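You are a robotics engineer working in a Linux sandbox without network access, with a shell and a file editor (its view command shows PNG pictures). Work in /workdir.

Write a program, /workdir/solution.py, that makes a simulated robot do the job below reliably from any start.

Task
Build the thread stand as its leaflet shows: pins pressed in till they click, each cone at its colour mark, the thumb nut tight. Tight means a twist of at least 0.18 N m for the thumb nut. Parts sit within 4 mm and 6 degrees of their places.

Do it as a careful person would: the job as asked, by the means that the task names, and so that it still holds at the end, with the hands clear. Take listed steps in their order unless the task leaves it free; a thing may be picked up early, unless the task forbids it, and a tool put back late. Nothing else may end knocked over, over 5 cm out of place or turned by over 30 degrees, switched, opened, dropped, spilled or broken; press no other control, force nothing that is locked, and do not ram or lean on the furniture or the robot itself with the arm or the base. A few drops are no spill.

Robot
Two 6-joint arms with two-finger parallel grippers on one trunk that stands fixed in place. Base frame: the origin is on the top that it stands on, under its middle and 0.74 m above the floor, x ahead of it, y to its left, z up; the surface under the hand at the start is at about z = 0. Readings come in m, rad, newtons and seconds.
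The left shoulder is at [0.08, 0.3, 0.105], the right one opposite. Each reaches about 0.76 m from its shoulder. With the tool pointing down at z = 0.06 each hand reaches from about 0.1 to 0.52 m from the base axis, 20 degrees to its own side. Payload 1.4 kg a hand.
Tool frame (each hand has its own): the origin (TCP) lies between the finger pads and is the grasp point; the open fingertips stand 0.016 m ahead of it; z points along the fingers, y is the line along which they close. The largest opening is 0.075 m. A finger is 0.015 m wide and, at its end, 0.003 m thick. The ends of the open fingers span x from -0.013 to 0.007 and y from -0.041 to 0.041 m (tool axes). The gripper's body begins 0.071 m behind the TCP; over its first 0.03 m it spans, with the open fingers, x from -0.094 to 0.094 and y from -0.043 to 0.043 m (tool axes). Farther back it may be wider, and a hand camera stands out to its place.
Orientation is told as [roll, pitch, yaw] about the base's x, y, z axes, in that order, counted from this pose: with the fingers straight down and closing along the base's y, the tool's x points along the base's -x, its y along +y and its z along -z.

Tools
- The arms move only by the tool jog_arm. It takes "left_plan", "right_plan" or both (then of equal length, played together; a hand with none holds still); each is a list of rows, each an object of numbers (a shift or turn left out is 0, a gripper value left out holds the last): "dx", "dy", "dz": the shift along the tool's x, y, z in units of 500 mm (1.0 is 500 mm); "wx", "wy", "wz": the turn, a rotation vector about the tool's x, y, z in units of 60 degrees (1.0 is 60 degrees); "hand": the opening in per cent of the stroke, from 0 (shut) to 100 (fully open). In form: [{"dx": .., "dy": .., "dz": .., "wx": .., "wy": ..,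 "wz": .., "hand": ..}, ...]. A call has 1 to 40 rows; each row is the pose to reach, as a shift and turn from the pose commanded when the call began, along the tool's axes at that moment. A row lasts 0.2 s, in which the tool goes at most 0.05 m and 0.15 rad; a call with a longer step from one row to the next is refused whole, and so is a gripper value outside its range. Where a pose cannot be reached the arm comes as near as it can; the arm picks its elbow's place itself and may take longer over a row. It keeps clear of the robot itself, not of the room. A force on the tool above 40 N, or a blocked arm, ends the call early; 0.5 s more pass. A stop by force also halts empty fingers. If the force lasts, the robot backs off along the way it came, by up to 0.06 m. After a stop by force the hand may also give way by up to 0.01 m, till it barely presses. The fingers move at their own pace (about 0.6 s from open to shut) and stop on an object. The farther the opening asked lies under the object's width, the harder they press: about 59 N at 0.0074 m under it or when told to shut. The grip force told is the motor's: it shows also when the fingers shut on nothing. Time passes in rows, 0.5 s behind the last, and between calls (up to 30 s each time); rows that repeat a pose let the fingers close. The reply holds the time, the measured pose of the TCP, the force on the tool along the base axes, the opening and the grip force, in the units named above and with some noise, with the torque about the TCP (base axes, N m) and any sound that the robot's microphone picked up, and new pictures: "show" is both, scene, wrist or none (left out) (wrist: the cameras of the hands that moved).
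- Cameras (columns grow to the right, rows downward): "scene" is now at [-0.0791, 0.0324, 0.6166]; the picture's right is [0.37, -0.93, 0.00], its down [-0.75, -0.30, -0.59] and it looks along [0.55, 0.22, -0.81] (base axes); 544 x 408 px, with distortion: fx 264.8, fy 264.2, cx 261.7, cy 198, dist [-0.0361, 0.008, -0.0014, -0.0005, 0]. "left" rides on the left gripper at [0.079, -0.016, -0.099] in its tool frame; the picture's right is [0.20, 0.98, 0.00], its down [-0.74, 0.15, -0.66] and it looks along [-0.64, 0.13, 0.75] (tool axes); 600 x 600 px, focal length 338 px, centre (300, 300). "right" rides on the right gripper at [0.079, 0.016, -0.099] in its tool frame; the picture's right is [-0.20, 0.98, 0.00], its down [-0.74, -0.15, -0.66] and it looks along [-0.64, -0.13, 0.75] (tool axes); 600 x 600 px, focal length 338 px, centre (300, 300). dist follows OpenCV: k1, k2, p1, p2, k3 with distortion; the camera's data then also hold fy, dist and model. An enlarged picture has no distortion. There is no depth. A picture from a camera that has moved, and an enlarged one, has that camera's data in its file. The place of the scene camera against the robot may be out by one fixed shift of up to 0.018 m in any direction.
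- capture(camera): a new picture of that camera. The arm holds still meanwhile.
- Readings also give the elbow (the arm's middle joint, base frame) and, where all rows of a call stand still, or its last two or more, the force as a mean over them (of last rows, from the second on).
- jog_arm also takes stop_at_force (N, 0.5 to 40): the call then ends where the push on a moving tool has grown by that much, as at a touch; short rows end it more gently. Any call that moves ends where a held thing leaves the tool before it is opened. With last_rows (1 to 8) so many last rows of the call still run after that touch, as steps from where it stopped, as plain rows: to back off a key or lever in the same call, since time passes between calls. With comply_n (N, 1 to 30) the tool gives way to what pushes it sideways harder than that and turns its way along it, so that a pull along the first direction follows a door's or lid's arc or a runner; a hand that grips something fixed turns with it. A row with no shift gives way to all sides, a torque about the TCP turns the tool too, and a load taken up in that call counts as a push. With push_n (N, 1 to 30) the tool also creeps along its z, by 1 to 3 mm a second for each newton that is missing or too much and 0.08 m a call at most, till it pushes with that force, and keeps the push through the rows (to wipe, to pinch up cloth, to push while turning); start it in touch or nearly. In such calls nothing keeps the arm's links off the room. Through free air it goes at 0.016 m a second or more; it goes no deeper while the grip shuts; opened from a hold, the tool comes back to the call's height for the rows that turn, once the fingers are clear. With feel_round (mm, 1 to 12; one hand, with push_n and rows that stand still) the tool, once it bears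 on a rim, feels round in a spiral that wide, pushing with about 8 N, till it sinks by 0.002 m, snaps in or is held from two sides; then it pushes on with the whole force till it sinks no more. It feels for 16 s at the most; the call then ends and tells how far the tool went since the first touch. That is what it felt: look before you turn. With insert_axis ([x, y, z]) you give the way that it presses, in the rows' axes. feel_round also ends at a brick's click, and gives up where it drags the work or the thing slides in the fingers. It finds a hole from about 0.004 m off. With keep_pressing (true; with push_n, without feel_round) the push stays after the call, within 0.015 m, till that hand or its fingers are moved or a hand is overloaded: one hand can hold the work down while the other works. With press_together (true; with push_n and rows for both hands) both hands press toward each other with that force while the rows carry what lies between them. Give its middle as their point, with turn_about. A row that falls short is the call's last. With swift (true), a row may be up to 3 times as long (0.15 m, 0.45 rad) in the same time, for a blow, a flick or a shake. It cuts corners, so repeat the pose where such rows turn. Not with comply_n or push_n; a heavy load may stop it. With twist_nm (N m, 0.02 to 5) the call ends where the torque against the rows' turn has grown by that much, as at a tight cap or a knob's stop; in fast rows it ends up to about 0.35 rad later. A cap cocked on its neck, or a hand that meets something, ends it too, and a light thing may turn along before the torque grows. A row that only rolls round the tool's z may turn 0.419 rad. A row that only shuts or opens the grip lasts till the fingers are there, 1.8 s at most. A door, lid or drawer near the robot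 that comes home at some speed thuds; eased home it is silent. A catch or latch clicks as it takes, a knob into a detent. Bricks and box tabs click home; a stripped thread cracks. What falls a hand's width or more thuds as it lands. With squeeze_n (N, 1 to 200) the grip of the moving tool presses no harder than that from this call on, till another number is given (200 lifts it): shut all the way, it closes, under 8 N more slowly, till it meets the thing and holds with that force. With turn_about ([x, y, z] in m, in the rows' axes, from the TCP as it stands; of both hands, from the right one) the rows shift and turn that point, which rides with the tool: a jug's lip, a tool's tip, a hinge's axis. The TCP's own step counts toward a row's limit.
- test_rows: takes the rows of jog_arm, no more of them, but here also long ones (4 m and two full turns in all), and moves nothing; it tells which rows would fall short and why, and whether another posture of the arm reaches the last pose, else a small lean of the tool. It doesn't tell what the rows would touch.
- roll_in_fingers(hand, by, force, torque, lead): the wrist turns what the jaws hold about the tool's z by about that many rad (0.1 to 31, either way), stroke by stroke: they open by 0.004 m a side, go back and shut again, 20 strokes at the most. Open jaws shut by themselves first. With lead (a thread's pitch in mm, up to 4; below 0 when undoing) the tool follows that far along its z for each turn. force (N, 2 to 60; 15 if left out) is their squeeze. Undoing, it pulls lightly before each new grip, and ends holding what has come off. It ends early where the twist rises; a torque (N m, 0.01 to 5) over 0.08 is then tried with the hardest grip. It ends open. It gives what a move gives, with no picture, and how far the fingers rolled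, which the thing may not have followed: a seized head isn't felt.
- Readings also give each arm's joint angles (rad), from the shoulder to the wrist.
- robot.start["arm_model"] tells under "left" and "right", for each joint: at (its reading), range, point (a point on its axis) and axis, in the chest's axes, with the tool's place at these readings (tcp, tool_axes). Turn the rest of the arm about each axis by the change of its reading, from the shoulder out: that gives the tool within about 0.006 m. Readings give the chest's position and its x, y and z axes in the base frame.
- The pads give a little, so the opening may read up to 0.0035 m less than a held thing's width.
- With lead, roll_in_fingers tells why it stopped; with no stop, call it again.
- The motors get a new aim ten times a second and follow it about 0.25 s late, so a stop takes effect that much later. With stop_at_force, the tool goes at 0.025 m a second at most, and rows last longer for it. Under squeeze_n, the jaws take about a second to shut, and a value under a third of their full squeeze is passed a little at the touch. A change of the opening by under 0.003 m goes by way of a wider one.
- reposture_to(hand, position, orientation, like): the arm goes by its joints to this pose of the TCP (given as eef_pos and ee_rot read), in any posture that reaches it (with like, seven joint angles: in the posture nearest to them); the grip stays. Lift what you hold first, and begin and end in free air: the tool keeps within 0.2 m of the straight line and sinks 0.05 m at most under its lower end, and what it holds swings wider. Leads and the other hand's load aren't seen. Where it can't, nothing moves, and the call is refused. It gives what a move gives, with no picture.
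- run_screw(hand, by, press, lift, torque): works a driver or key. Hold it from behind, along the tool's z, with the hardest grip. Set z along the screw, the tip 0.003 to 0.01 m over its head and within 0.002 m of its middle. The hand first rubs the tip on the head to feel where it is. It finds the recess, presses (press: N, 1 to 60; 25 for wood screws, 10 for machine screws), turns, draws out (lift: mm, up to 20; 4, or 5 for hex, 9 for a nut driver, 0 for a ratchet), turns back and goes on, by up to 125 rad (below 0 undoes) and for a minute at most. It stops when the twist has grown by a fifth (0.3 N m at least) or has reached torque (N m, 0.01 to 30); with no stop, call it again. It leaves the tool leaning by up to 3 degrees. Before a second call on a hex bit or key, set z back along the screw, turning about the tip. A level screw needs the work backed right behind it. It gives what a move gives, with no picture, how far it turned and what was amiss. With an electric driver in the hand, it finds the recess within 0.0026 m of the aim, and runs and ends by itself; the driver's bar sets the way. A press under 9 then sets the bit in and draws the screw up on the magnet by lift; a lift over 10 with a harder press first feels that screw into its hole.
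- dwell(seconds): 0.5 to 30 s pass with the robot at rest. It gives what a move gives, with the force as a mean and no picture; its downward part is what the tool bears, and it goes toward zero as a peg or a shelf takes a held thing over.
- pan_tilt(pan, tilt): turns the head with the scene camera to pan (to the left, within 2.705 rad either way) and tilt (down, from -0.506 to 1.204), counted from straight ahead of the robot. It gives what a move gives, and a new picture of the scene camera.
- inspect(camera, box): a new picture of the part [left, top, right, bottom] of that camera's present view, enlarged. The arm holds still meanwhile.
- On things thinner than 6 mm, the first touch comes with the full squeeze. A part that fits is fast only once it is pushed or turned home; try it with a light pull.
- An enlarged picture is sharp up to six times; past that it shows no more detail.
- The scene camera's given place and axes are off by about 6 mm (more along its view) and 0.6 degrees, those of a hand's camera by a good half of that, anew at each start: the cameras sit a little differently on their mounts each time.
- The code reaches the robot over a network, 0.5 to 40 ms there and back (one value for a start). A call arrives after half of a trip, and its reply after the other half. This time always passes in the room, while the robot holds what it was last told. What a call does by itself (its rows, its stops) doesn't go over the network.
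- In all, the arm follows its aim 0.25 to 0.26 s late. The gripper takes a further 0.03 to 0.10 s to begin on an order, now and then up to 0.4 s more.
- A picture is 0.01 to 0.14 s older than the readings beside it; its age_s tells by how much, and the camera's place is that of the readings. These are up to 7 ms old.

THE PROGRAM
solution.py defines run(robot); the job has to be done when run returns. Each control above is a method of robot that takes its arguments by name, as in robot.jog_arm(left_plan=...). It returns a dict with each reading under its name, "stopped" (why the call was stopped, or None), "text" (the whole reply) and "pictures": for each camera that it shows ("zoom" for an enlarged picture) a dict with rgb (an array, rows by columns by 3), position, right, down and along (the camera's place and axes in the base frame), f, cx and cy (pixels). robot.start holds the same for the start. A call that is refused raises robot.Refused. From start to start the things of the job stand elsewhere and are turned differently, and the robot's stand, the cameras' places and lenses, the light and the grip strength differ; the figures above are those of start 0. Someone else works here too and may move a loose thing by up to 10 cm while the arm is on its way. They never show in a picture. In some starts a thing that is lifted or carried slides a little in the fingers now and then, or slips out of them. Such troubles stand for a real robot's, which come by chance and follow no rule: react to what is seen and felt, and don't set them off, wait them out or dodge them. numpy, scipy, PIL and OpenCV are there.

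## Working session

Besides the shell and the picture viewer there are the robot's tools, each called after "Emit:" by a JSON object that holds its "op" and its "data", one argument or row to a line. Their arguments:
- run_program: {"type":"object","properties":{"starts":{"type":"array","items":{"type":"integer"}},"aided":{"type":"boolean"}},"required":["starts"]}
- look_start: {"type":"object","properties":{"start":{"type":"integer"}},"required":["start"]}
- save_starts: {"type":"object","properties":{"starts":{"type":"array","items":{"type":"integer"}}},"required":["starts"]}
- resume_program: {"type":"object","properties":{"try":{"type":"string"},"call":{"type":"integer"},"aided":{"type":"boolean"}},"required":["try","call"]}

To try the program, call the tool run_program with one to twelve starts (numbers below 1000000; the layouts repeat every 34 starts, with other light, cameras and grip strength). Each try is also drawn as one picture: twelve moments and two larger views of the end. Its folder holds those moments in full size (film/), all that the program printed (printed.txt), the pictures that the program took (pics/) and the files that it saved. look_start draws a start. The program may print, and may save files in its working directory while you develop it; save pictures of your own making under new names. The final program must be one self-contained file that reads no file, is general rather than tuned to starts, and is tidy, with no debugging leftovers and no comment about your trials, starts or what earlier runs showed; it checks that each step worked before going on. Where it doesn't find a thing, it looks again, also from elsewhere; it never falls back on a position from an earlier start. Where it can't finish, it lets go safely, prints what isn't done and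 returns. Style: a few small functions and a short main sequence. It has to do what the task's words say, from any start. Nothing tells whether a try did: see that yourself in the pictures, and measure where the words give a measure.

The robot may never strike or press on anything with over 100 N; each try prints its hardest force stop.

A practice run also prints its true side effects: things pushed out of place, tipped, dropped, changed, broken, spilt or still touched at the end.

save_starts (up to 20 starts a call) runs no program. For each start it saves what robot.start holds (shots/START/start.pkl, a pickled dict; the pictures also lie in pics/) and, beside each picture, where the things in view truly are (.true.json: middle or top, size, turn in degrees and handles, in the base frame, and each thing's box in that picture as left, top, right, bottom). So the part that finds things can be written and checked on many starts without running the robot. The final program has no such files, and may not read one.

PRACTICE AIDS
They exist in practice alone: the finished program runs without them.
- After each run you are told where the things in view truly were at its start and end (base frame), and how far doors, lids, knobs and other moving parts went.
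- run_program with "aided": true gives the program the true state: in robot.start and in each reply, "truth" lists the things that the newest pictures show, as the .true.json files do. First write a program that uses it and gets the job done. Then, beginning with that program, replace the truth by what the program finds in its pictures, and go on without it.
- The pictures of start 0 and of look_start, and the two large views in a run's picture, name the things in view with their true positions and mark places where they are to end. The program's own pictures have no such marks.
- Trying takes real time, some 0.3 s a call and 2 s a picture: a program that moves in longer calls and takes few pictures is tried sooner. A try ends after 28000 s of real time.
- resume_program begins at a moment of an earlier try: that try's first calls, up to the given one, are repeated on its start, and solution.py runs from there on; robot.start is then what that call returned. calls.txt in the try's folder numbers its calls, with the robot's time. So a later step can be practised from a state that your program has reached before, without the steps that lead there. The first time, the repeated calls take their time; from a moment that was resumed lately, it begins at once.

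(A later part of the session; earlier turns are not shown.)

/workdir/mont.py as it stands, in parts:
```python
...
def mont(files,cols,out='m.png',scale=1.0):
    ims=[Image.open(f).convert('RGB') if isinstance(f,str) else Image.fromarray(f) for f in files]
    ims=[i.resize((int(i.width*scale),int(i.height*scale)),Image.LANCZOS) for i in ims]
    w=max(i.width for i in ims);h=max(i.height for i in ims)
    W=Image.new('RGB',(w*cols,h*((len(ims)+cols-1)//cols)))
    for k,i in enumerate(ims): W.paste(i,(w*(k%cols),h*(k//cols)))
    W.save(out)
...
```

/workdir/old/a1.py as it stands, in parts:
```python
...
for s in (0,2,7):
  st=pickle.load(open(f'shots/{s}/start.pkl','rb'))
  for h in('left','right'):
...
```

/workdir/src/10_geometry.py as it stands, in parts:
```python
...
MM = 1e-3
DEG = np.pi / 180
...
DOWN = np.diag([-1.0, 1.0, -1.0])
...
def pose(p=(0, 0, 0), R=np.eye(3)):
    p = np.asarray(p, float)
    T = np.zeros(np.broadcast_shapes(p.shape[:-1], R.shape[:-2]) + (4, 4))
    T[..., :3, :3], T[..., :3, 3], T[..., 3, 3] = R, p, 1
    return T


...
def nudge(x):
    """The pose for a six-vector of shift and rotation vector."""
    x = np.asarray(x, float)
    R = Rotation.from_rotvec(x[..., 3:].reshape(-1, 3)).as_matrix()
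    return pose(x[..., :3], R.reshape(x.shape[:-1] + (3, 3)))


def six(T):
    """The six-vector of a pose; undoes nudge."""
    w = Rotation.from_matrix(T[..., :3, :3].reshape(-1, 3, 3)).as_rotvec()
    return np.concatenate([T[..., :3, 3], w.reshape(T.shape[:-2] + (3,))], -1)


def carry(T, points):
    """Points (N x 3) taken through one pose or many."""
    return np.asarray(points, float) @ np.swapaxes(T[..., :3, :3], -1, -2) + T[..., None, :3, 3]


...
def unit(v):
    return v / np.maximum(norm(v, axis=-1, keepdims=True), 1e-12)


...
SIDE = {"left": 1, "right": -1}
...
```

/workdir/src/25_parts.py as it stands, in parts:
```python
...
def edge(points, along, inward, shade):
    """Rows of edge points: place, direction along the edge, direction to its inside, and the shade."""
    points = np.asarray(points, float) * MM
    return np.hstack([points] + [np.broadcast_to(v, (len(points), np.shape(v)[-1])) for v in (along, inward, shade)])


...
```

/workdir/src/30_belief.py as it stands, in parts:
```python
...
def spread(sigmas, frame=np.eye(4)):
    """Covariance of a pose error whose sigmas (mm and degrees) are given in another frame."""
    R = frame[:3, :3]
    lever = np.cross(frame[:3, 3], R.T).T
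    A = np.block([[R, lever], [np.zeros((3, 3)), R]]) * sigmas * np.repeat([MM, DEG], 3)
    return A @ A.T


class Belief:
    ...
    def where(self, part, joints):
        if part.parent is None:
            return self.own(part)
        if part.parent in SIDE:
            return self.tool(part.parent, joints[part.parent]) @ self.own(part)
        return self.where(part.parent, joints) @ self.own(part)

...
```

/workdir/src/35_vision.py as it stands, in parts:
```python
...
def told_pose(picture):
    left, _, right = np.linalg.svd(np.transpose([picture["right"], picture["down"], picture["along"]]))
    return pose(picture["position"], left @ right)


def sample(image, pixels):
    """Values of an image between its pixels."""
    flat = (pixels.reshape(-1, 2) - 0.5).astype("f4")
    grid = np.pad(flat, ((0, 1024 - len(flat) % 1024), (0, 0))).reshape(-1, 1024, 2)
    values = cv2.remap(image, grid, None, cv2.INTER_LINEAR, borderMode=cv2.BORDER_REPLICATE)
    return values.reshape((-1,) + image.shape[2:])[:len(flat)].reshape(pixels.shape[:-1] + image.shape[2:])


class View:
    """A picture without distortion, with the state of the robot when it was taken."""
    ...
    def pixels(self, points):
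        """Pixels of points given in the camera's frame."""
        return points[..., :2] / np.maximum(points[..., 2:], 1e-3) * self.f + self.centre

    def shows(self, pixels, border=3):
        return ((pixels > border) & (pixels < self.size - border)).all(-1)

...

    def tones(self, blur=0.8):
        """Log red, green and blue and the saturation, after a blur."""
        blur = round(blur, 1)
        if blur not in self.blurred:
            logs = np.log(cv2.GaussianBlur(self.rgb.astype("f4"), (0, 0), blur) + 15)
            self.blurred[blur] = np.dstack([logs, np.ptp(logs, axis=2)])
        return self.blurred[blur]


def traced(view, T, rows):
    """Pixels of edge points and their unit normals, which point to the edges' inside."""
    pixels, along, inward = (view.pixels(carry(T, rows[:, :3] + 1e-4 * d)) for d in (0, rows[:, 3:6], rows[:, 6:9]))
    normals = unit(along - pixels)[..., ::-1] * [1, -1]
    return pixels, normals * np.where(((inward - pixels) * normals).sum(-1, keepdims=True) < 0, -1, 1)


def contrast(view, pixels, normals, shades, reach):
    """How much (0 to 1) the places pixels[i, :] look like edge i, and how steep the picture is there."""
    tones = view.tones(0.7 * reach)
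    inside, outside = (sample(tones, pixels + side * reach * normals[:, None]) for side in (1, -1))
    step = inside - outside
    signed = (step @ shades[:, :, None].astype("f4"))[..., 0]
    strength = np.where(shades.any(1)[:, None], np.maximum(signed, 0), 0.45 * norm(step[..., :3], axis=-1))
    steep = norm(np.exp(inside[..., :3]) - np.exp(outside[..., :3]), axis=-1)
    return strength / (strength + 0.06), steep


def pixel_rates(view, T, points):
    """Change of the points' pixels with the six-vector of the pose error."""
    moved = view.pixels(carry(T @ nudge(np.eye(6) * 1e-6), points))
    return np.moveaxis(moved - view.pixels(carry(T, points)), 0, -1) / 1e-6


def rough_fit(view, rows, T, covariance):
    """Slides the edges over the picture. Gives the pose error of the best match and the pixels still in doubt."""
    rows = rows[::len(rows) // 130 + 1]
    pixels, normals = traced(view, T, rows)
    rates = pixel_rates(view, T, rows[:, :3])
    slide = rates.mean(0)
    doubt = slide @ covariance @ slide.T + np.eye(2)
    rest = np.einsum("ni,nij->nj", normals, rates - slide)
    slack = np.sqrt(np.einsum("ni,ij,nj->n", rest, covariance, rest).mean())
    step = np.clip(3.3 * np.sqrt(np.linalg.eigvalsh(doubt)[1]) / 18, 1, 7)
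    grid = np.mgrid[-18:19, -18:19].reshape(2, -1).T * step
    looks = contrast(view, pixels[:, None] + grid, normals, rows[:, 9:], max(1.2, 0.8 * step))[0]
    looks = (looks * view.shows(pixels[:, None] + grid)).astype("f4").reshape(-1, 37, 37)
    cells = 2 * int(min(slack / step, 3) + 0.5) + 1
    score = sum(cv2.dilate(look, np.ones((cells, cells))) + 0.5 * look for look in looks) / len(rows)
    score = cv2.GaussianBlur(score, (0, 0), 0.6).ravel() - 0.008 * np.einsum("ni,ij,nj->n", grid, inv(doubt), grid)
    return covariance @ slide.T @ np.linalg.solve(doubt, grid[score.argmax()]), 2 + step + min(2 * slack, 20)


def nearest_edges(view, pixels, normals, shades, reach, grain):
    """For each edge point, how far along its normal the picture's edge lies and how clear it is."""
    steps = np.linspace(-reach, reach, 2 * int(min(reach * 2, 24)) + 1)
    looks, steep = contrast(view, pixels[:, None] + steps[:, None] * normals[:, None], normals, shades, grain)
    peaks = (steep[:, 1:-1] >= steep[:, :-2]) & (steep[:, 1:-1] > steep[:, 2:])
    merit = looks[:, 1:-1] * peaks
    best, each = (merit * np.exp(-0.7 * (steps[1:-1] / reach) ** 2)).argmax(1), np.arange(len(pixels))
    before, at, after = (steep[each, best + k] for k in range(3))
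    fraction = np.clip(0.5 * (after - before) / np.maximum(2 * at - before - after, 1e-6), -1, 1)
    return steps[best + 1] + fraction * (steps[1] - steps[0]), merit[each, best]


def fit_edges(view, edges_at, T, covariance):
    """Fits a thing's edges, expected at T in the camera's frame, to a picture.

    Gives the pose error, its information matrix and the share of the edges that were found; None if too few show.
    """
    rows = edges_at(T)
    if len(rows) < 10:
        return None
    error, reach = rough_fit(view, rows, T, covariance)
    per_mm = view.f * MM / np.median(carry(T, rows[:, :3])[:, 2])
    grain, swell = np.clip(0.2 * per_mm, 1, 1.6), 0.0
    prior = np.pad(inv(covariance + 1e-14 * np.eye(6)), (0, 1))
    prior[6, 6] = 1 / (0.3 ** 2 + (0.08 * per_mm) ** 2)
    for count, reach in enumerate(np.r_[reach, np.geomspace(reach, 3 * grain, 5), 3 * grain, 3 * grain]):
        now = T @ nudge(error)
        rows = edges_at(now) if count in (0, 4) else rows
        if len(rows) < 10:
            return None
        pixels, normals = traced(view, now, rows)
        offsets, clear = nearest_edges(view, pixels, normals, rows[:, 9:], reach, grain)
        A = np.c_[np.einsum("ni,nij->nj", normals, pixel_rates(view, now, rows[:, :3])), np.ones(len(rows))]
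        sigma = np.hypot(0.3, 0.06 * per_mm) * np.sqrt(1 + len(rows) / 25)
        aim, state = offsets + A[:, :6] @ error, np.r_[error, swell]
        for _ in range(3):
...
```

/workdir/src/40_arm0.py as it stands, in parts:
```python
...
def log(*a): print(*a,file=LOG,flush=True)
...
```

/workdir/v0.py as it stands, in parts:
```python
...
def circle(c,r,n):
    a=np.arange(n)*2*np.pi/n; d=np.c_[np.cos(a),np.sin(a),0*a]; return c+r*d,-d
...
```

```bash
cd /workdir; cat src/40_arm0.py; cat mont.py; cat lay.py; cat b3.py
```

```text
FRICTION = np.array([7.5, 19, 21, 23, 17, 16]) * 1e-3
PARKS={h:np.array([-.5*k,-.8,1.9,.2,0,1.5*k]) for h,k in SIDE.items()}
TUCK = np.array([0, -0.6, 2.0, 1.42, 0, 0])
import pickle,time
np.set_printoptions(precision=2,suppress=True,linewidth=200)
LOG=open('log.txt','w')
def log(*a): print(*a,file=LOG,flush=True)
def read(r,h): return pose(r[h+'_eef_pos'],Rotation.from_euler('xyz',r[h+'_ee_rot']).as_matrix()@DOWN)
class Arm:
    def __init__(s,robot,h): s.robot=robot;s.h=h;s.r=robot.start;s.cmd=read(s.r,h);s.aim=s.q
    @property
    def q(s): return inverse(s.h,read(s.r,s.h))
    def play(s,qs,hand=None,**kw):
        Ts=forward(s.h,qs)
        for i in range(0,len(Ts),40):
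            V=six(inv(s.cmd)@Ts[i:i+40])/np.repeat([.5,60*DEG],3)
            rows=[dict(zip(('dx','dy','dz','wx','wy','wz'),v.tolist()),**({} if hand is None else {'hand':hand})) for v in V]
            s.r=s.robot.jog_arm(**{s.h+'_plan':rows},**kw); s.cmd=Ts[i:i+40][-1]
            for k in s.r:
                if 'reach' in k or (k=='stopped' and s.r[k]): log(k,s.r[k])
    def joints(s,q,**kw):
        P=forward(s.h,np.linspace(s.aim,q,41));d=six(inv(P[:-1])@P[1:]);n=int(max(norm(d[:,:3],axis=1).max()/.04,norm(d[:,3:],axis=1).max()/.12)*40)+2
        s.play(np.linspace(s.aim,q,n)[1:],**kw);s.aim=q
    def settle(s,**kw):
        a=np.repeat(np.r_[np.linspace(1.9,.7,6)*(-1)**np.arange(6),0],2)
        s.play(s.aim+np.outer(a,FRICTION*[1.2,1,-1,1,-1,1]),**kw)
def camT(p):
    R=np.array([p['right'],p['down'],p['along']]).T; U,_,V=np.linalg.svd(R); return pose(p['position'],U@V)
def run(robot):
    A={h:Arm(robot,h) for h in SIDE};out=dict(start=robot.start,tiles=[],cal=[],fingers=[]);truth={}
    def note(r):
        for t in r.get('truth',[]): truth[(t['name'],tuple(t['centre']))]=t
        return r
    note(robot.start)
    for h,a in A.items():
        T=forward(h,a.q);az=a.q[0];T1=pose(T[:3,3]+[0,0,.05],turn(2,az)@turn(1,-.12)@turn(2,-az)@T[:3,:3])
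        qs=inverse(h,between(T,T1,[.25,.5,.75,1]));a.play(qs);a.aim=qs[-1]
        a.joints(TUCK+[az,0,0,0,0,0],show='wrist');note(a.r);out['fingers'].append((h,a.r,robot.inspect(camera=h,box=[140,170,460,490])['pictures']['zoom']));a.joints(PARKS[h])
    for pan,ys in((.85,(.66,.33)),(0,(0,)),(-.85,(-.33,-.66))):
        r=note(robot.pan_tilt(pan=pan,tilt=.95));sc=r['pictures']['scene'];C=camT(sc);out['tiles'].append(sc)
        for y in ys:
            for x in(.18,.45):
                Q=point(inv(C),[x,y,.03]);u=Q[:2]/Q[2]*sc['f']+[sc['cx'],sc['cy']];w=np.array([1,.75])*.27/Q[2]*sc['f'];u=np.clip(u,w,[544,408]-w)
                out['tiles'].append(note(robot.inspect(camera='scene',box=np.r_[u-w,u+w].astype(int).tolist()))['pictures']['zoom'])
    out['truth']=list(truth.values())
    b=[t for t in out['truth'] if 'base' in t['name']][0];m=[t for t in out['truth'] if 'mast' in t['name']][0]['centre']
    S=[block((-999,999),(-999,999),(-99,60)),block((m[0]*1e3+70,999),(-999,999),(0,900)),placed(frustum(0,15,230,15),pose([m[0],m[1],0])),placed(block((-85,-65),(-25,145),(0,105)),pose([m[0],m[1],0])),placed(frustum(0,90,700,120),pose([-.05,0,0]))]
    S+=[placed(frustum(0,30,125,25),pose([*t['centre'][:2],0])) for t in out['truth'] if 'thread cone' in t['name']];S=np.array(S)
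    rng=np.random.default_rng(0);c=np.array(b['centre'])
    for h,a in A.items():
        def free(q0,q1):
            P,r=arm_balls(h,np.linspace(q0,q1,25),.075)
            return (distance(P,S)-r)[:,1:].min()>.025 and (norm(P[:,12:,None]-P[:,None,:4],axis=-1)-r[12:,None]-r[:4]).min()>.0 and (norm(P[:,12:]-shoulder(h),axis=-1)-r[12:]).min()>.09
        M=inv(read(robot.start,h))@camT(robot.start['pictures'][h])
        a.joints(TUCK);home=TUCK+[heading(c-shoulder(h)),0,0,0,0,0];a.joints(home);n=0
        for _ in range(20000):
            if n>=NCAL: break
            R=turn(2,home[0]+rng.uniform(-1.8,1.8))@turn(1,-rng.uniform(-.7,.7))@turn(0,rng.uniform(-.8,.8))@DOWN
            C=pose(R=R)@M;p=c-C[:3,3]-C[:3,:3]@unit(np.array([rng.uniform(-.3,.3),rng.uniform(-.6,-.3),1]))*rng.uniform(.19,.33)
            q=inverse(h,pose(p,R))
            if leeway(q)>.08 and free(a.aim,q) and free(q,home):
                a.joints(q);e=q-a.q;a.settle(show='wrist');out['cal'].append((h,q,e,note(a.r)));n+=1
        a.joints(home)
        for w in(0,50,100):
            a.play([home]*3,hand=w);out['fingers'].append((h,a.r,robot.inspect(camera=h,box=[140,170,460,490])['pictures']['zoom']))
        a.joints(TUCK);a.joints(PARKS[h])
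    out['truth']=list(truth.values())
    pickle.dump(out,open('out.pkl','wb'))
import sys
from PIL import Image
def mont(files,cols,out='m.png',scale=1.0):
    ims=[Image.open(f).convert('RGB') if isinstance(f,str) else Image.fromarray(f) for f in files]
    ims=[i.resize((int(i.width*scale),int(i.height*scale)),Image.LANCZOS) for i in ims]
    w=max(i.width for i in ims);h=max(i.height for i in ims)
    W=Image.new('RGB',(w*cols,h*((len(ims)+cols-1)//cols)))
    for k,i in enumerate(ims): W.paste(i,(w*(k%cols),h*(k//cols)))
    W.save(out)
if __name__=='__main__':
    mont(sys.argv[3:],int(sys.argv[1]),'/workdir/m.png',float(sys.argv[2]))
import json,pickle
def things(s):
    T={}
    for c in ['scene','left','right']:
        for t in json.load(open(f'shots/{s}/pics/000_{c}.true.json'))['things']:
            T[(t['name'],tuple(t['centre']))]=t
    return list(T.values())
if __name__=='__main__':
  ab={'thread stand base':'BASE','cone dish':'d','cone holder':'h','steel mast':'M','thread guide bar':'bar','spool pin':'p','thumb nut':'nut'}
  sz={}
  for s in range(34):
    T=sorted(things(s),key=lambda t:ab.get(t['name'],'c'+t['name']))
    o=[]
    for t in T:
        sz.setdefault(t['name'],set()).add(tuple(t['size']))
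        n=ab.get(t['name'],t['name'][:3])
        if n in('p','bar') and t['tilt']==0: continue
        c=t['centre']
        o.append(f"{n}({c[0]*100:.0f},{c[1]*100:.0f}"+(f" y{t['yaw']:.0f}" if n in('BASE',) or t['tilt']>3 else '')+(f" T{t['tilt']} z{c[2]*1000:.0f}" if t['tilt']>1 else '')+")")
    print(s,' '.join(o))
  print(sz)
for f in('10_geometry','20_solids','25_parts','30_belief','35_vision'): exec(open(f'src/{f}.py').read())
import pickle,glob
from mont import mont
def read(r,h): return pose(r[h+'_eef_pos'],Rotation.from_euler('xyz',r[h+'_ee_rot']).as_matrix()@DOWN)
o=pickle.load(open('runs/008_start26/out.pkl','rb'));ims=[]
for h,r,p in o['fingers'][2:]:
    M=inv(read(r,h))@told_pose(p);v=View('scene',p,{},{});im=(255*(p['rgb']/255)**.55).astype('u1');w=r[h+'_grip_width']/2e-3
    for s in(1,-1):
        P=np.array([(7,3+.286*40,-24),(7,3,16),(7,0,16),(-6,0,16),(-6-40*.93,0,-24)])+[0,w,0]
        cv2.polylines(im,[v.pixels(carry(inv(M),P*[1,s,1]*MM)).astype('i4')],False,(255,0,0))
    ims.append(im[60:460])
mont(ims,3,scale=.85)
```

```bash
cd /workdir; python3 lay.py; ls runs/008_start26 runs/006_start12 runs/003_start1; python3 b3.py
```

```text
0 BASE(32,20 y-9) M(48,-16) blu(47,38 y173 T94 z21) gre(38,69) d(25,70) d(8,53) d(19,35) d(29,58) h(18,-14) h(25,-24) h(50,-23) h(45,-8)
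1 BASE(32,15 y-178) M(48,-36) blu(45,31) gre(29,55) red(46,47) yel(46,38) d(16,43) d(30,39) d(38,51 y126 T22 z16) d(30,29) h(19,-22) h(22,-10) h(47,-44)
2 BASE(36,6 y-90) M(48,-36) blu(47,26) gre(43,55) red(45,46) yel(46,38) d(14,47) d(28,29) d(38,30) d(48,12) h(24,6) h(46,-30) h(32,-37) h(26,-12)
3 BASE(43,14 y-92) M(48,-26) blu(46,39) gre(37,65) red(45,66) yel(48,48) d(23,63) d(38,37) d(21,20) d(15,40) h(48,-13) h(18,-19) h(30,-35) h(50,-20)
4 BASE(27,16 y-64) M(48,-26) blu(42,40) gre(39,64) red(47,58) yel(46,48) d(28,57) d(10,51) d(29,46) d(16,42) h(33,-20) h(47,2) h(46,-35 y-166 T100 z15) h(20,-21)
5 BASE(36,26 y-90) M(48,-16) blu(47,43) gre(35,65) red(46,68) yel(45,52) d(26,68) d(9,48) d(36,46) d(18,39) h(49,12) h(20,-20) h(22,15) h(45,-2)
6 BASE(31,6 y-90) M(43,-36) blu(41,29) gre(32,60 y-10 T92 z23) red(44,46) yel(42,37) d(14,48) d(25,38) d(17,20) d(14,6) h(29,-22) h(12,-18) h(18,-11) h(31,-27)
7 BASE(27,-12 y17) M(48,-56) blu(45,8) gre(32,39 y-16 T94 z22) red(47,28) yel(44,18) d(26,34) d(15,15) d(13,4) d(34,6) h(35,-57) h(25,-46) h(20,-51) h(20,-62)
8 BASE(44,-26 y-86) M(48,-66) blu(46,-12 y-13 T94 z40) gre(33,20) red(48,28 y167 T79 z34) yel(43,9) d(15,-2) d(19,11) d(22,-28) d(17,23) h(33,-61) h(19,-34) h(19,-68) h(40,-74)
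9 BASE(26,3 y-4) M(48,-46) blu(46,19) gre(32,44) red(56,50 y172 T92 z23) yel(42,28) d(19,16) d(24,26 y-28 T25 z17) d(22,-10) d(37,19) h(50,-31) h(24,-55) h(21,-18) h(17,-26)
10 BASE(34,12 y-88) M(48,-30) blu(47,38) yel(48,48) d(33,66) d(32,44) d(25,53) d(15,22) h(19,12) h(47,-38) h(27,-19) h(23,6)
11 BASE(25,11 y6) M(48,-26) blu(46,39) gre(29,72 y175 T94 z22) red(49,55) yel(46,48) d(12,43) d(23,25) d(45,67) d(19,64) h(30,-34) h(20,-14 y49 T30 z26) h(45,-2) h(24,-24)
12 BASE(26,8 y-1) M(48,-36) blu(45,18 y8 T94 z22) red(46,50) yel(47,37) d(29,28) d(14,45) d(17,31) d(28,37) h(18,-34) h(48,-25) h(41,-8) h(32,-35)
13 BASE(26,-3 y180) M(48,-46) blu(46,16) gre(30,49 y130 T94 z22) red(41,45) yel(47,34) d(17,21) d(28,19) d(36,22) h(26,-56) h(47,-57 y-175 T100 z15) h(34,-47) h(17,-42)
14 BASE(35,6 y-91) M(48,-36) blu(51,16 y-174 T94 z22) red(47,58 y-11 T83 z31) yel(48,38) d(14,52) d(21,14) d(18,-1) d(28,33) h(18,-22) h(37,-44) h(27,-46) h(19,-38)
15 BASE(39,5 y-86) M(48,-36) blu(46,29) gre(37,47) red(51,55) yel(45,39) d(19,35) d(37,31) d(12,0) d(18,47) h(45,-46 y-165 T100 z15) h(28,-23) h(20,-37) h(34,-38)
16 BASE(34,5 y-83) M(48,-36) blu(48,29) gre(41,54) red(49,46) yel(47,37) d(11,46) d(20,11) d(24,37 y-146 T24 z17) d(28,58) h(46,-2) h(30,-33) h(17,-20 y60 T100 z15)
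17 BASE(28,6 y177) M(48,-36) blu(46,22) red(49,46) yel(43,38) d(18,19) d(22,38 y70 T16 z13) d(35,19) d(32,30) h(32,-6) h(51,-32) h(35,-31)
18 BASE(31,-8 y-17) M(48,-46) blu(46,19) gre(37,35) red(48,40) yel(49,30) d(38,23) d(37,46) d(45,9) d(16,19) h(27,-37) h(49,-56 y-165 T100 z15) h(41,-22)
19 BASE(36,6 y-90) M(48,-36) blu(47,26) gre(29,50) red(46,47) yel(48,37) d(16,32) d(37,27) d(21,12) d(37,54) h(47,-1) h(17,-20) h(24,-6) h(49,-26)
20 BASE(36,26 y-90) M(48,-16) blu(46,35 y-167 T94 z22) gre(37,67) red(49,78 y-17 T79 z33) yel(49,59) d(12,48) d(22,31) d(32,77) d(24,40) h(20,11) h(34,-13) h(40,-23) h(48,12)
21 BASE(30,5 y-178) M(48,-26) blu(46,39) gre(30,57) yel(57,46 y-98 T82 z32) d(27,66) d(23,29) d(11,53) d(22,19) h(29,-12) h(33,-35) h(52,-36 y24 T100 z15) h(36,-27)
22 BASE(36,-25 y-88) M(48,-66) blu(46,-1) gre(37,25) red(55,27 y173 T94 z22) yel(43,9) d(38,-1) d(22,-17) d(28,16) d(11,-3) h(46,-51) h(19,-32) h(34,-54) h(41,-75)
23 BASE(35,-24 y-99) M(48,-66) blu(46,0) gre(37,17) red(48,23) yel(48,9) d(39,25) d(14,0) d(16,-10) d(21,9) h(20,-47) h(26,-52) h(15,-67 y-85 T100 z15) h(34,-74)
24 BASE(35,26 y-91) M(48,-16) blu(48,51) gre(28,68) red(46,69) yel(44,60) d(14,69) d(7,51) d(21,29) d(35,49) h(26,-24) h(17,-4) h(23,-14) h(33,-4)
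25 BASE(32,11 y8) M(48,-26) blu(47,40) gre(31,69 y168 T94 z21) red(36,70 y-7 T94 z22) yel(46,48) d(12,53) d(42,31) d(37,39) h(32,-14) h(22,-1) h(32,-35 y-8 T100 z15) h(48,-21)
26 BASE(40,16 y104) M(48,-26) blu(45,38) red(42,69 y-179 T86 z28) yel(46,46) d(10,57) d(25,48) d(15,41) d(24,29) h(18,-1) h(48,-16) h(18,-14 y96 T100 z15) h(41,-32 y-162 T32 z26)
27 BASE(24,9 y-5) M(48,-30) blu(46,34) yel(48,42) d(20,61) d(13,46) d(22,27) d(36,27) h(25,-38) h(20,-27) h(25,-6) h(19,-12)
28 BASE(29,6 y166) M(48,-26) blu(46,39) red(42,64) yel(48,47) d(14,52) d(44,23) d(20,23) d(30,32) h(46,-36) h(31,-36) h(18,-24) h(49,-14)
29 BASE(32,19 y-1) M(48,-16) blu(47,43) gre(33,78 y12 T94 z22) yel(48,60) d(12,47) d(16,61) d(36,43 y-21 T14 z13) d(37,30) h(28,-5) h(24,-14) h(37,-22) h(32,-13)
30 BASE(25,5 y65) M(48,-36) blu(47,26) red(46,47) yel(49,36) d(13,44) d(16,56) d(47,17) d(37,35) h(24,-29) h(32,-42) h(23,-36) h(28,-21)
31 BASE(32,23 y-168) M(48,-16) blu(46,49) gre(42,75) yel(47,57) d(32,38) d(12,47) d(28,69) d(37,49) h(46,9) h(17,3) h(25,-25) h(28,-6)
32 BASE(36,16 y-90) M(48,-26) blu(48,28 y180 T94 z22) gre(40,54) red(55,68 y177 T93 z22) yel(48,50) d(14,42) d(8,54) d(37,66) d(17,34) h(20,14) h(33,-25) h(48,-20) h(30,-32)
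33 BASE(35,-14 y-89) M(48,-56) blu(47,-2 y-168 T94 z22) gre(36,33) red(46,34) yel(40,18) d(23,31 y45 T17 z14) d(10,-16) d(31,17) d(10,10) h(18,-56) h(24,-65) h(32,-42) h(24,-28)
{'thread stand base': {(0.33, 0.12, 0.035)}, 'steel mast': {(0.016, 0.012, 0.225)}, 'thread guide bar': {(0.284, 0.018, 0.008)}, 'blue thread cone': {(0.049, 0.049, 0.11)}, 'green thread cone': {(0.049, 0.049, 0.11)}, 'cone dish': {(0.058, 0.058, 0.013)}, 'cone holder': {(0.035, 0.033, 0.04)}, 'spool pin': {(0.012, 0.012, 0.096)}, 'red thread cone': {(0.049, 0.049, 0.11)}, 'yellow thread cone': {(0.049, 0.049, 0.11)}}
runs/003_start1:
calls.txt
film
film.png
pics
printed.txt
solution.py
z0.png
z1.png
z2.png
z3.png
z4.png
z5.png
z6.png

runs/006_start12:
bar.png
bar_full.png
calls.txt
cone.png
cone2.png
cone2_full.png
cone_full.png
dish.png
dish_full.png
film
film.png
holder.png
holder_full.png
log.txt
pics
pics.pkl
pin0.png
pin0_full.png
pin1.png
pin1_full.png
pin2.png
pin2_full.png
pin3.png
pin3_full.png
pin4.png
pin4_full.png
pin5.png
pin5_full.png
printed.txt
solution.py

runs/008_start26:
calls.txt
film
film.png
fit.pkl
log.txt
out.pkl
pics
printed.txt
solution.py
```

View /workdir/m.png

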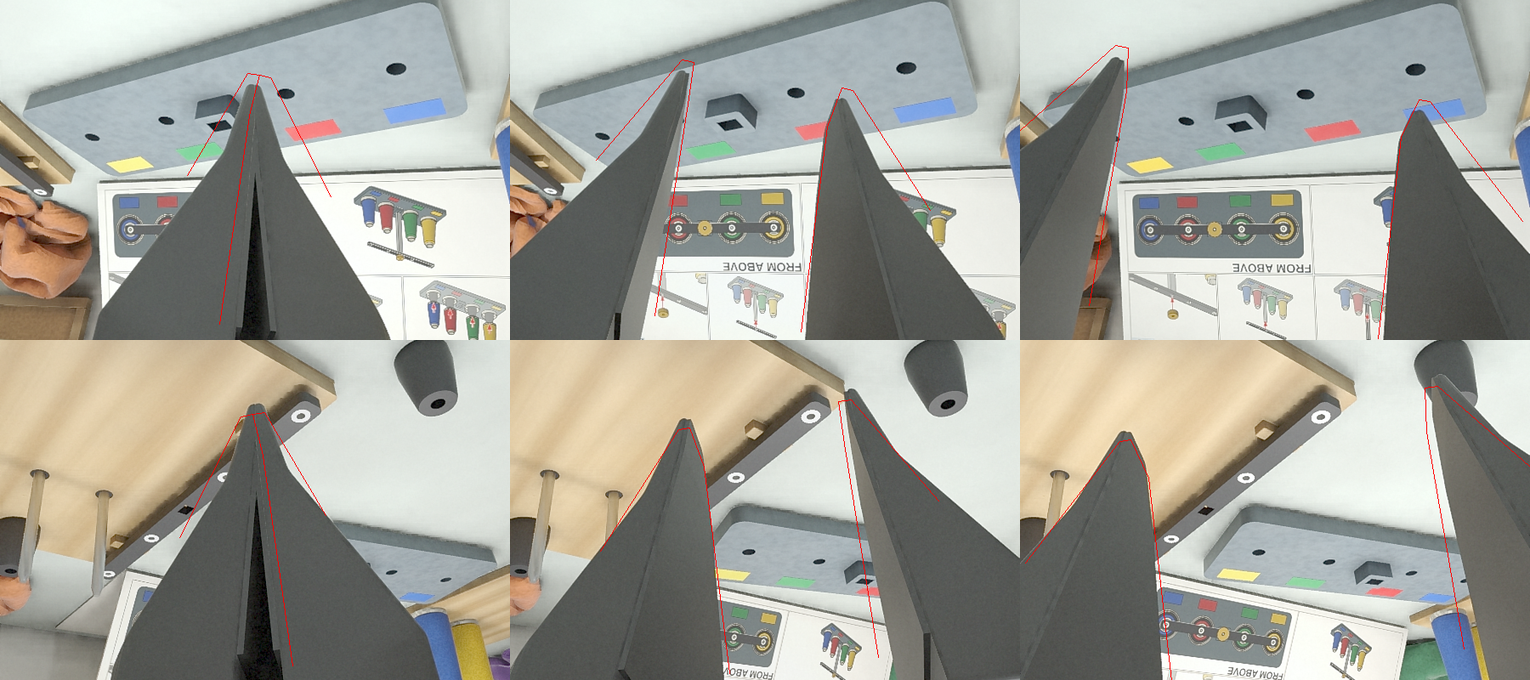

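```bash
cd /workdir; cat > lib.py <<'EOF'
import glob,pickle,time,json,sys
for f in sorted(glob.glob('/workdir/src/[0-9][0-9]_*.py')):
    if not f.endswith('0.py'): exec(compile(open(f).read(),f,'exec'))
from mont import mont
np.set_printoptions(precision=2,suppress=True,linewidth=200)
def read(r,h): return pose(r[h+'_eef_pos'],Rotation.from_euler('xyz',r[h+'_ee_rot']).as_matrix()@DOWN)
def dots(im,px,c=(255,0,0),k=1):
    for u in np.asarray(px).reshape(-1,2): cv2.circle(im,(int((u[0]*k-.5)*16),int((u[1]*k-.5)*16)),12,c,-1,cv2.LINE_AA,4)
MD=np.repeat([MM,DEG],3)
EOF
cat > f1.py <<'EOF'
from lib import *
import scipy.sparse as sp
groups=[]
for s in range(34):
    st=pickle.load(open(f'shots/{s}/start.pkl','rb'))
    for h in SIDE:
        g=[(st['pictures'][h],st)]
        if s in(7,12,15,26):
            g+=[(p,r) for hh,r,p in pickle.load(open(f'runs/008_start{s}/out.pkl','rb'))['fingers'] if hh==h]
        groups.append([(View('scene',p,{},{}),inv(read(r,h))@told_pose(p),r[h+'_grip_width']) for p,r in g])
P0=np.array([(5,14,-24),(5,9.5,-16),(6,6,-8),(6,4.5,0),(6,3,10),(6,2,15),(6,1,16),(3,0,16),(-6,0,15),(-13,0,8),(-20,0,0),(-28,0,-8),(-36,0,-16),(-43,.5,-24),(-57,1,-40)],float)
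S0=np.array([(3,4,.01)]*5+[(2,2,.5),(2,1,.2),(2,.1,.3),(3,.1,1)]+[(4,.1,.01)]*3+[(4,.3,.01),(4,1,.01),(4,1,.01)])
P=P0.copy();X=np.zeros((len(groups),6));n=len(P)
cnt=[4,4,4,4,3,2,2,3,3,3,3,3,3,4]
W=np.vstack([np.outer(1-t,np.eye(n)[k])+np.outer(t,np.eye(n)[k+1]) for k,c in enumerate(cnt) for t in [(np.arange(c)+.5)/c]])
Dm=np.vstack([np.tile(np.eye(n)[k+1]-np.eye(n)[k],(c,1)) for k,c in enumerate(cnt)])
def rows_of(P,w):
    out=[]
    for s in(1,-1):
        p=W@P;inw=unit(np.c_[np.full(len(p),7),np.full(len(p),1.2),p[:,2]-0]-p+np.outer(p[:,2]>13,[3,0,-3])*0)
        inw=np.where((np.arange(len(p))<19)[:,None],[0,-1,0],np.where((np.arange(len(p))<23)[:,None],[-1,0,-1],[0,1,0]))
        out.append(edge((p+[0,w/2e-3,0])*[1,s,1],unit(Dm@P)*[1,s,1],inw*[1,s,1],DARK))
    return np.vstack(out)
Cm=spread([2.5,2.5,5,.25,.25,.25])
for it,reach in enumerate([8,8,5,4,3,2,1.5,1.5,1.5]):
    N=np.zeros((3*n+6*len(groups),)*2);g=np.zeros(len(N));res=[]
    for k,G in enumerate(groups):
        at=np.r_[:3*n,3*n+6*k+np.arange(6)]
        for v,M,w in G:
            T=inv(M@nudge(X[k]));rows=rows_of(P,w);px,nm=traced(v,T,rows);sc=v.f/338
            off,cl=nearest_edges(v,px,nm,rows[:,9:],reach*sc*1.5,1)
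            J=[v.pixels(carry(T,rows_of(P+1e-3*e.reshape(n,3),w)[:,:3]))-px for e in np.eye(3*n)];J=[j/1e-3 for j in J]
            J+=[(v.pixels(carry(inv(M@nudge(X[k]+e*1e-6)),rows[:,:3]))-px)/1e-6 for e in np.eye(6)]
            A=(np.array(J)*nm).sum(-1).T;wt=np.clip(2.5*cl-.4,0,1)/(1+(off/reach/sc*1.5)**2)**2/1.0
            N[np.ix_(at,at)]+=A.T*wt@A;g[at]+=A.T*wt@off;res.append(np.median(abs(off[cl>.3])))
        a=at[-6:];N[np.ix_(a,a)]+=inv(Cm);g[a]-=inv(Cm)@X[k]
    N[:3*n,:3*n]+=np.diag(1/S0.ravel()**2);g[:3*n]-=((P-P0)/S0**2).ravel()
    d=np.linalg.solve(N,g);P+=d[:3*n].reshape(n,3);X+=d[3*n:].reshape(-1,6);print(it,np.median(res),np.max(res))
print(P);print((X/MD)[::2].mean(0),(X/MD)[1::2].mean(0),(X/MD).std(0))
ims=[]
for k in(52,53):
  for v,M,w in groups[k][2:]:
    im=(255*(v.rgb/255)**.55).astype('u1');dots(im,v.pixels(carry(inv(M@nudge(X[k])),rows_of(P,w)[:,:3])));ims.append(im[60:460])
mont(ims,3,scale=.85)
pickle.dump((P,X),open('finger.pkl','wb'))
EOF
time python3 f1.py
```

```text
0 4.658573008365909 10.53138084035431
1 1.9891042205780858 9.367971704076266
2 1.0044122195559761 5.830136119532112
3 0.69774036377492 4.189112455175408
4 0.6134416758652484 3.7631120750338902
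5 0.37193296215634714 3.4789700197878544
6 0.3050204004045334 3.0310638692392553
7 0.30708425030960934 3.15547025872442
8 0.28167171707244576 3.188094330881998
[[  5.91  11.61 -24.  ]
 [  6.03   7.96 -16.  ]
 [  5.3    6.06  -8.  ]
 [  5.38   4.78  -0.  ]
 [  5.44   2.89  10.  ]
 [  5.47   2.05  14.77]
 [  5.27   1.15  15.81]
 [  4.05  -0.25  16.41]
 [ -6.17  -0.25  16.7 ]
 [-13.92  -0.29   8.  ]
 [-20.52  -0.24   0.  ]
 [-27.16   0.15  -8.  ]
 [-34.62   0.65 -16.  ]
 [-41.29   1.02 -24.  ]
 [-56.93   2.13 -40.  ]]
[ 0.09  0.2   1.18  0.03 -0.04 -0.08] [-0.3  -0.53  1.82  0.01  0.08  0.05] [1.71 1.99 3.97 0.23 0.21 0.3 ]
real	0m11.488s
user	0m10.607s
sys	0m0.951s
```

View /workdir/m.png

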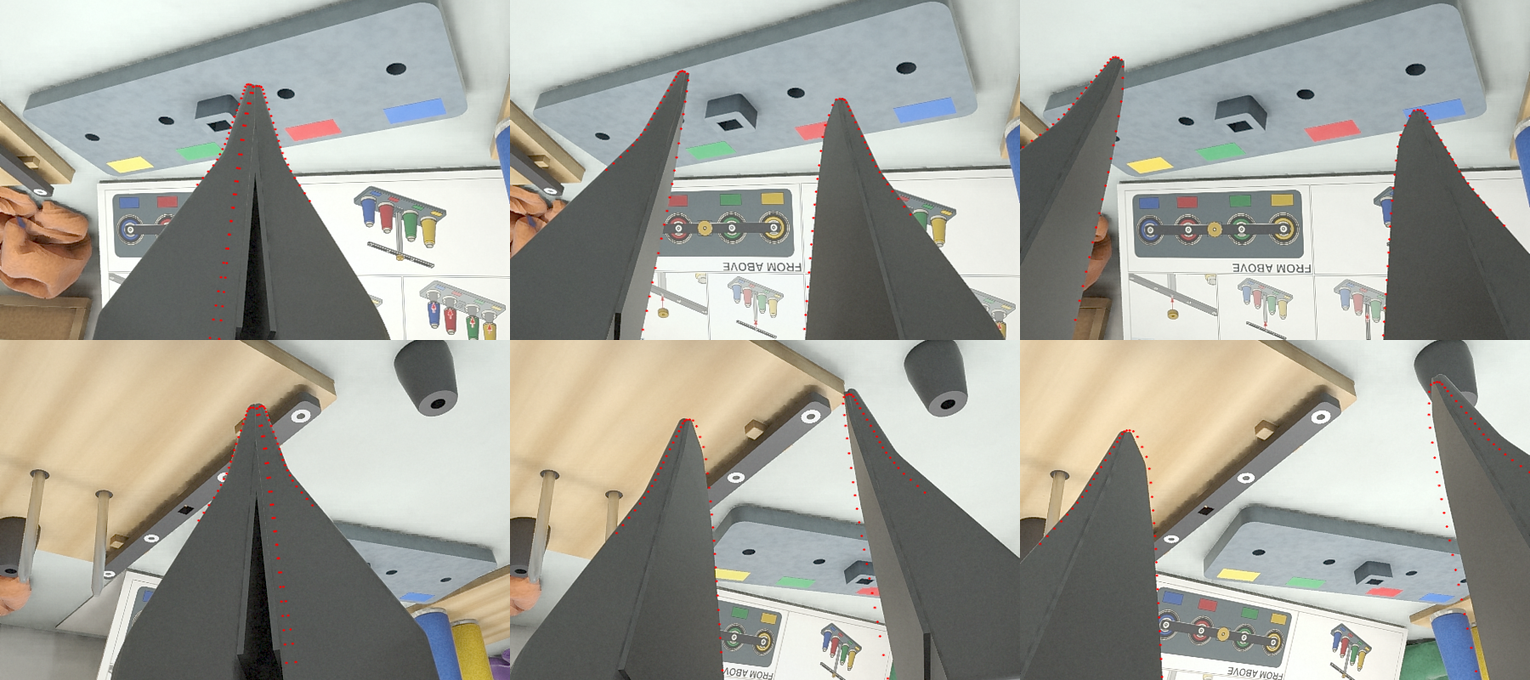

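```bash
cd /workdir; python3 - <<'EOF'
s=open('src/35_vision.py').read()
a=s.index('def rough_fit');b=s.index('def nearest_edges')
s=s[:a]+'''def edge_scores(view, rows, normals, poses, reach):
    """How well the edges lie on the picture's, for each of many poses."""
    pixels = view.pixels(carry(poses, rows[:, :3])).swapaxes(0, 1).astype("f4")
    looks = contrast(view, pixels, normals, rows[:, 9:], reach)[0]
    return np.where(view.shows(pixels), looks, 0.2).mean(0)


def rough_fit(view, rows, T, covariance):
    """Tries many likely pose errors, from coarse to fine, and gives the one whose edges match best."""
    rows = rows[np.unique(np.linspace(0, len(rows) - 1, 100).astype(int))]
    normals = traced(view, T, rows)[1]
    root = np.linalg.cholesky(covariance)
    rates = np.einsum("ni,nij->nj", normals, pixel_rates(view, T, rows[:, :3]))
    _, sigmas, axes = np.linalg.svd(rates @ root / np.sqrt(len(rows)), full_matrices=False)
    step = 1.5
    while np.maximum(5 * sigmas / step, 1).prod() > 1200:
        step *= 1.15
    random = np.random.default_rng(0)
    tries = 1.25 * random.normal(size=(int(100 + 2.5 * np.maximum(5 * sigmas / step, 1).prod()), 6))
    while True:
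        scores = edge_scores(view, rows, normals, T @ nudge(tries @ axes @ root.T), max(1.2, 0.9 * step))
        best = tries[np.argsort(0.004 * (tries ** 2).sum(1) - scores)[:25]]
        if step < 1.2:
            return root @ axes.T @ best[0]
        children = np.repeat(best, 16, axis=0) + random.normal(size=(400, 6)) * np.minimum(0.45 * step / sigmas, 0.4)
        tries, step = np.vstack([best, children]), 0.65 * step


'''+s[b:]
s=s.replace('''    """How much (0 to 1) the places pixels[i, :] look like edge i, and how steep the picture is there."""
    tones = view.tones(0.7 * reach)
    inside, outside = (sample(tones, pixels + side * reach * normals[:, None]) for side in (1, -1))
    step = inside - outside
    signed = (step @ shades[:, :, None].astype("f4"))[..., 0]
    strength = np.where(shades.any(1)[:, None], np.maximum(signed, 0), 0.45 * norm(step[..., :3], axis=-1))
    steep = norm(np.exp(inside[..., :3]) - np.exp(outside[..., :3]), axis=-1)
    return strength / (strength + 0.06), steep
''','''    """How much (0 to 1) the places pixels[i, :] look like edge i, and the tones inside and outside."""
    across = (reach * normals[:, None]).astype("f4")
    inside, outside = (sample(view.tones(0.7 * reach), pixels + side * across) for side in (1, -1))
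    step, unsigned = inside - outside, ~shades.any(1)
    strength = np.maximum((step @ shades[:, :, None].astype("f4"))[..., 0], 0)
    strength[unsigned] = 0.45 * norm(step[unsigned, :, :3], axis=-1)
    return strength / (strength + 0.06), inside, outside
''')
s=s.replace('''    looks, steep = contrast(view, pixels[:, None] + steps[:, None] * normals[:, None], normals, shades, grain)
''','''    looks, inside, outside = contrast(view, pixels[:, None] + steps[:, None] * normals[:, None], normals, shades, grain)
    steep = norm(np.exp(inside[..., :3]) - np.exp(outside[..., :3]), axis=-1)
''')
s=s.replace('''    error, reach = rough_fit(view, rows, T, covariance)
''','''    covariance = covariance + 1e-12 * np.eye(6)
    error = rough_fit(view, rows, T, covariance)
''').replace("inv(covariance + 1e-14 * np.eye(6))","inv(covariance)").replace("np.r_[reach, np.geomspace(reach, 3 * grain, 5), 3 * grain, 3 * grain]","grain * np.array([6, 5, 4, 3, 3, 3])").replace("count in (0, 4)","count in (0, 3)")
s=s.replace("blur = round(blur, 1)","blur = 0.7 * 1.4 ** round(np.log(blur / 0.7) / np.log(1.4))").replace("blur=0.8","blur=0.7")
open('src/35_vision.py','w').write(s)
s=open('f1.py').read()
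s=s.replace("for it,reach in enumerate([8,8,5,4,3,2,1.5,1.5,1.5]):","""P=pickle.load(open('finger.pkl','rb'))[0];t0=time.time()
for k,G in enumerate(groups):
    v,M,w=G[0];e,I,sh=fit_edges(v,lambda T:rows_of(P,w),inv(M),spread([2.5,2.5,5,.25,.25,.25],M));X[k]=six(inv(M)@inv(nudge(e))@M);print(round(sh,2),end=' ')
print(time.time()-t0)
for it,reach in enumerate([3,2,1.5,1.5,1.5,1.2,1.2]):""")
open('f1.py','w').write(s)
EOF
python3 f1.py
```

```text
0.96 0.92 0.87 0.88 0.9 0.78 0.99 0.93 0.96 0.97 0.97 0.99 0.78 0.94 0.86 0.97 0.86 0.98 0.99 0.98 0.73 0.97 0.99 0.98 0.89 0.84 0.97 0.96 0.93 0.96 0.9 0.97 0.96 0.92 0.79 0.8 0.8 0.93 0.93 0.88 0.92 0.99 0.84 0.97 0.82 0.96 0.61 0.92 0.99 0.99 0.92 0.98 0.96 0.97 0.8 0.99 0.91 0.98 0.96 1.0 0.97 0.79 0.89 0.99 0.99 0.98 0.61 0.99 6.6847083568573
0 0.18687935874552175 5.207449093345172
1 0.18746875042393363 3.46522681974576
2 0.1841534080311722 3.209128987137917
3 0.17887474075676157 3.11244656482998
4 0.18411450864769208 3.1716420046385854
5 0.18453194886049223 2.366871865388204
6 0.18540158442667953 2.415104586037658
[[  6.16  11.4  -24.  ]
 [  6.2    7.81 -16.  ]
 [  5.59   5.91  -8.  ]
 [  5.64   4.64  -0.  ]
 [  5.52   2.9   10.  ]
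 [  5.74   1.92  14.38]
 [  5.16   1.17  15.83]
 [  4.12  -0.25  16.28]
 [ -5.91  -0.3   16.25]
 [-13.32  -0.34   8.  ]
 [-20.23  -0.27   0.  ]
 [-26.77   0.1   -8.  ]
 [-34.03   0.57 -16.  ]
 [-40.87   0.99 -24.  ]
 [-55.24   1.91 -40.  ]]
[ 0.42 -0.05  1.83  0.01 -0.08 -0.05] [-0.15 -0.41  2.06  0.04  0.06  0.07] [2.23 2.   4.11 0.12 0.14 0.2 ]
```

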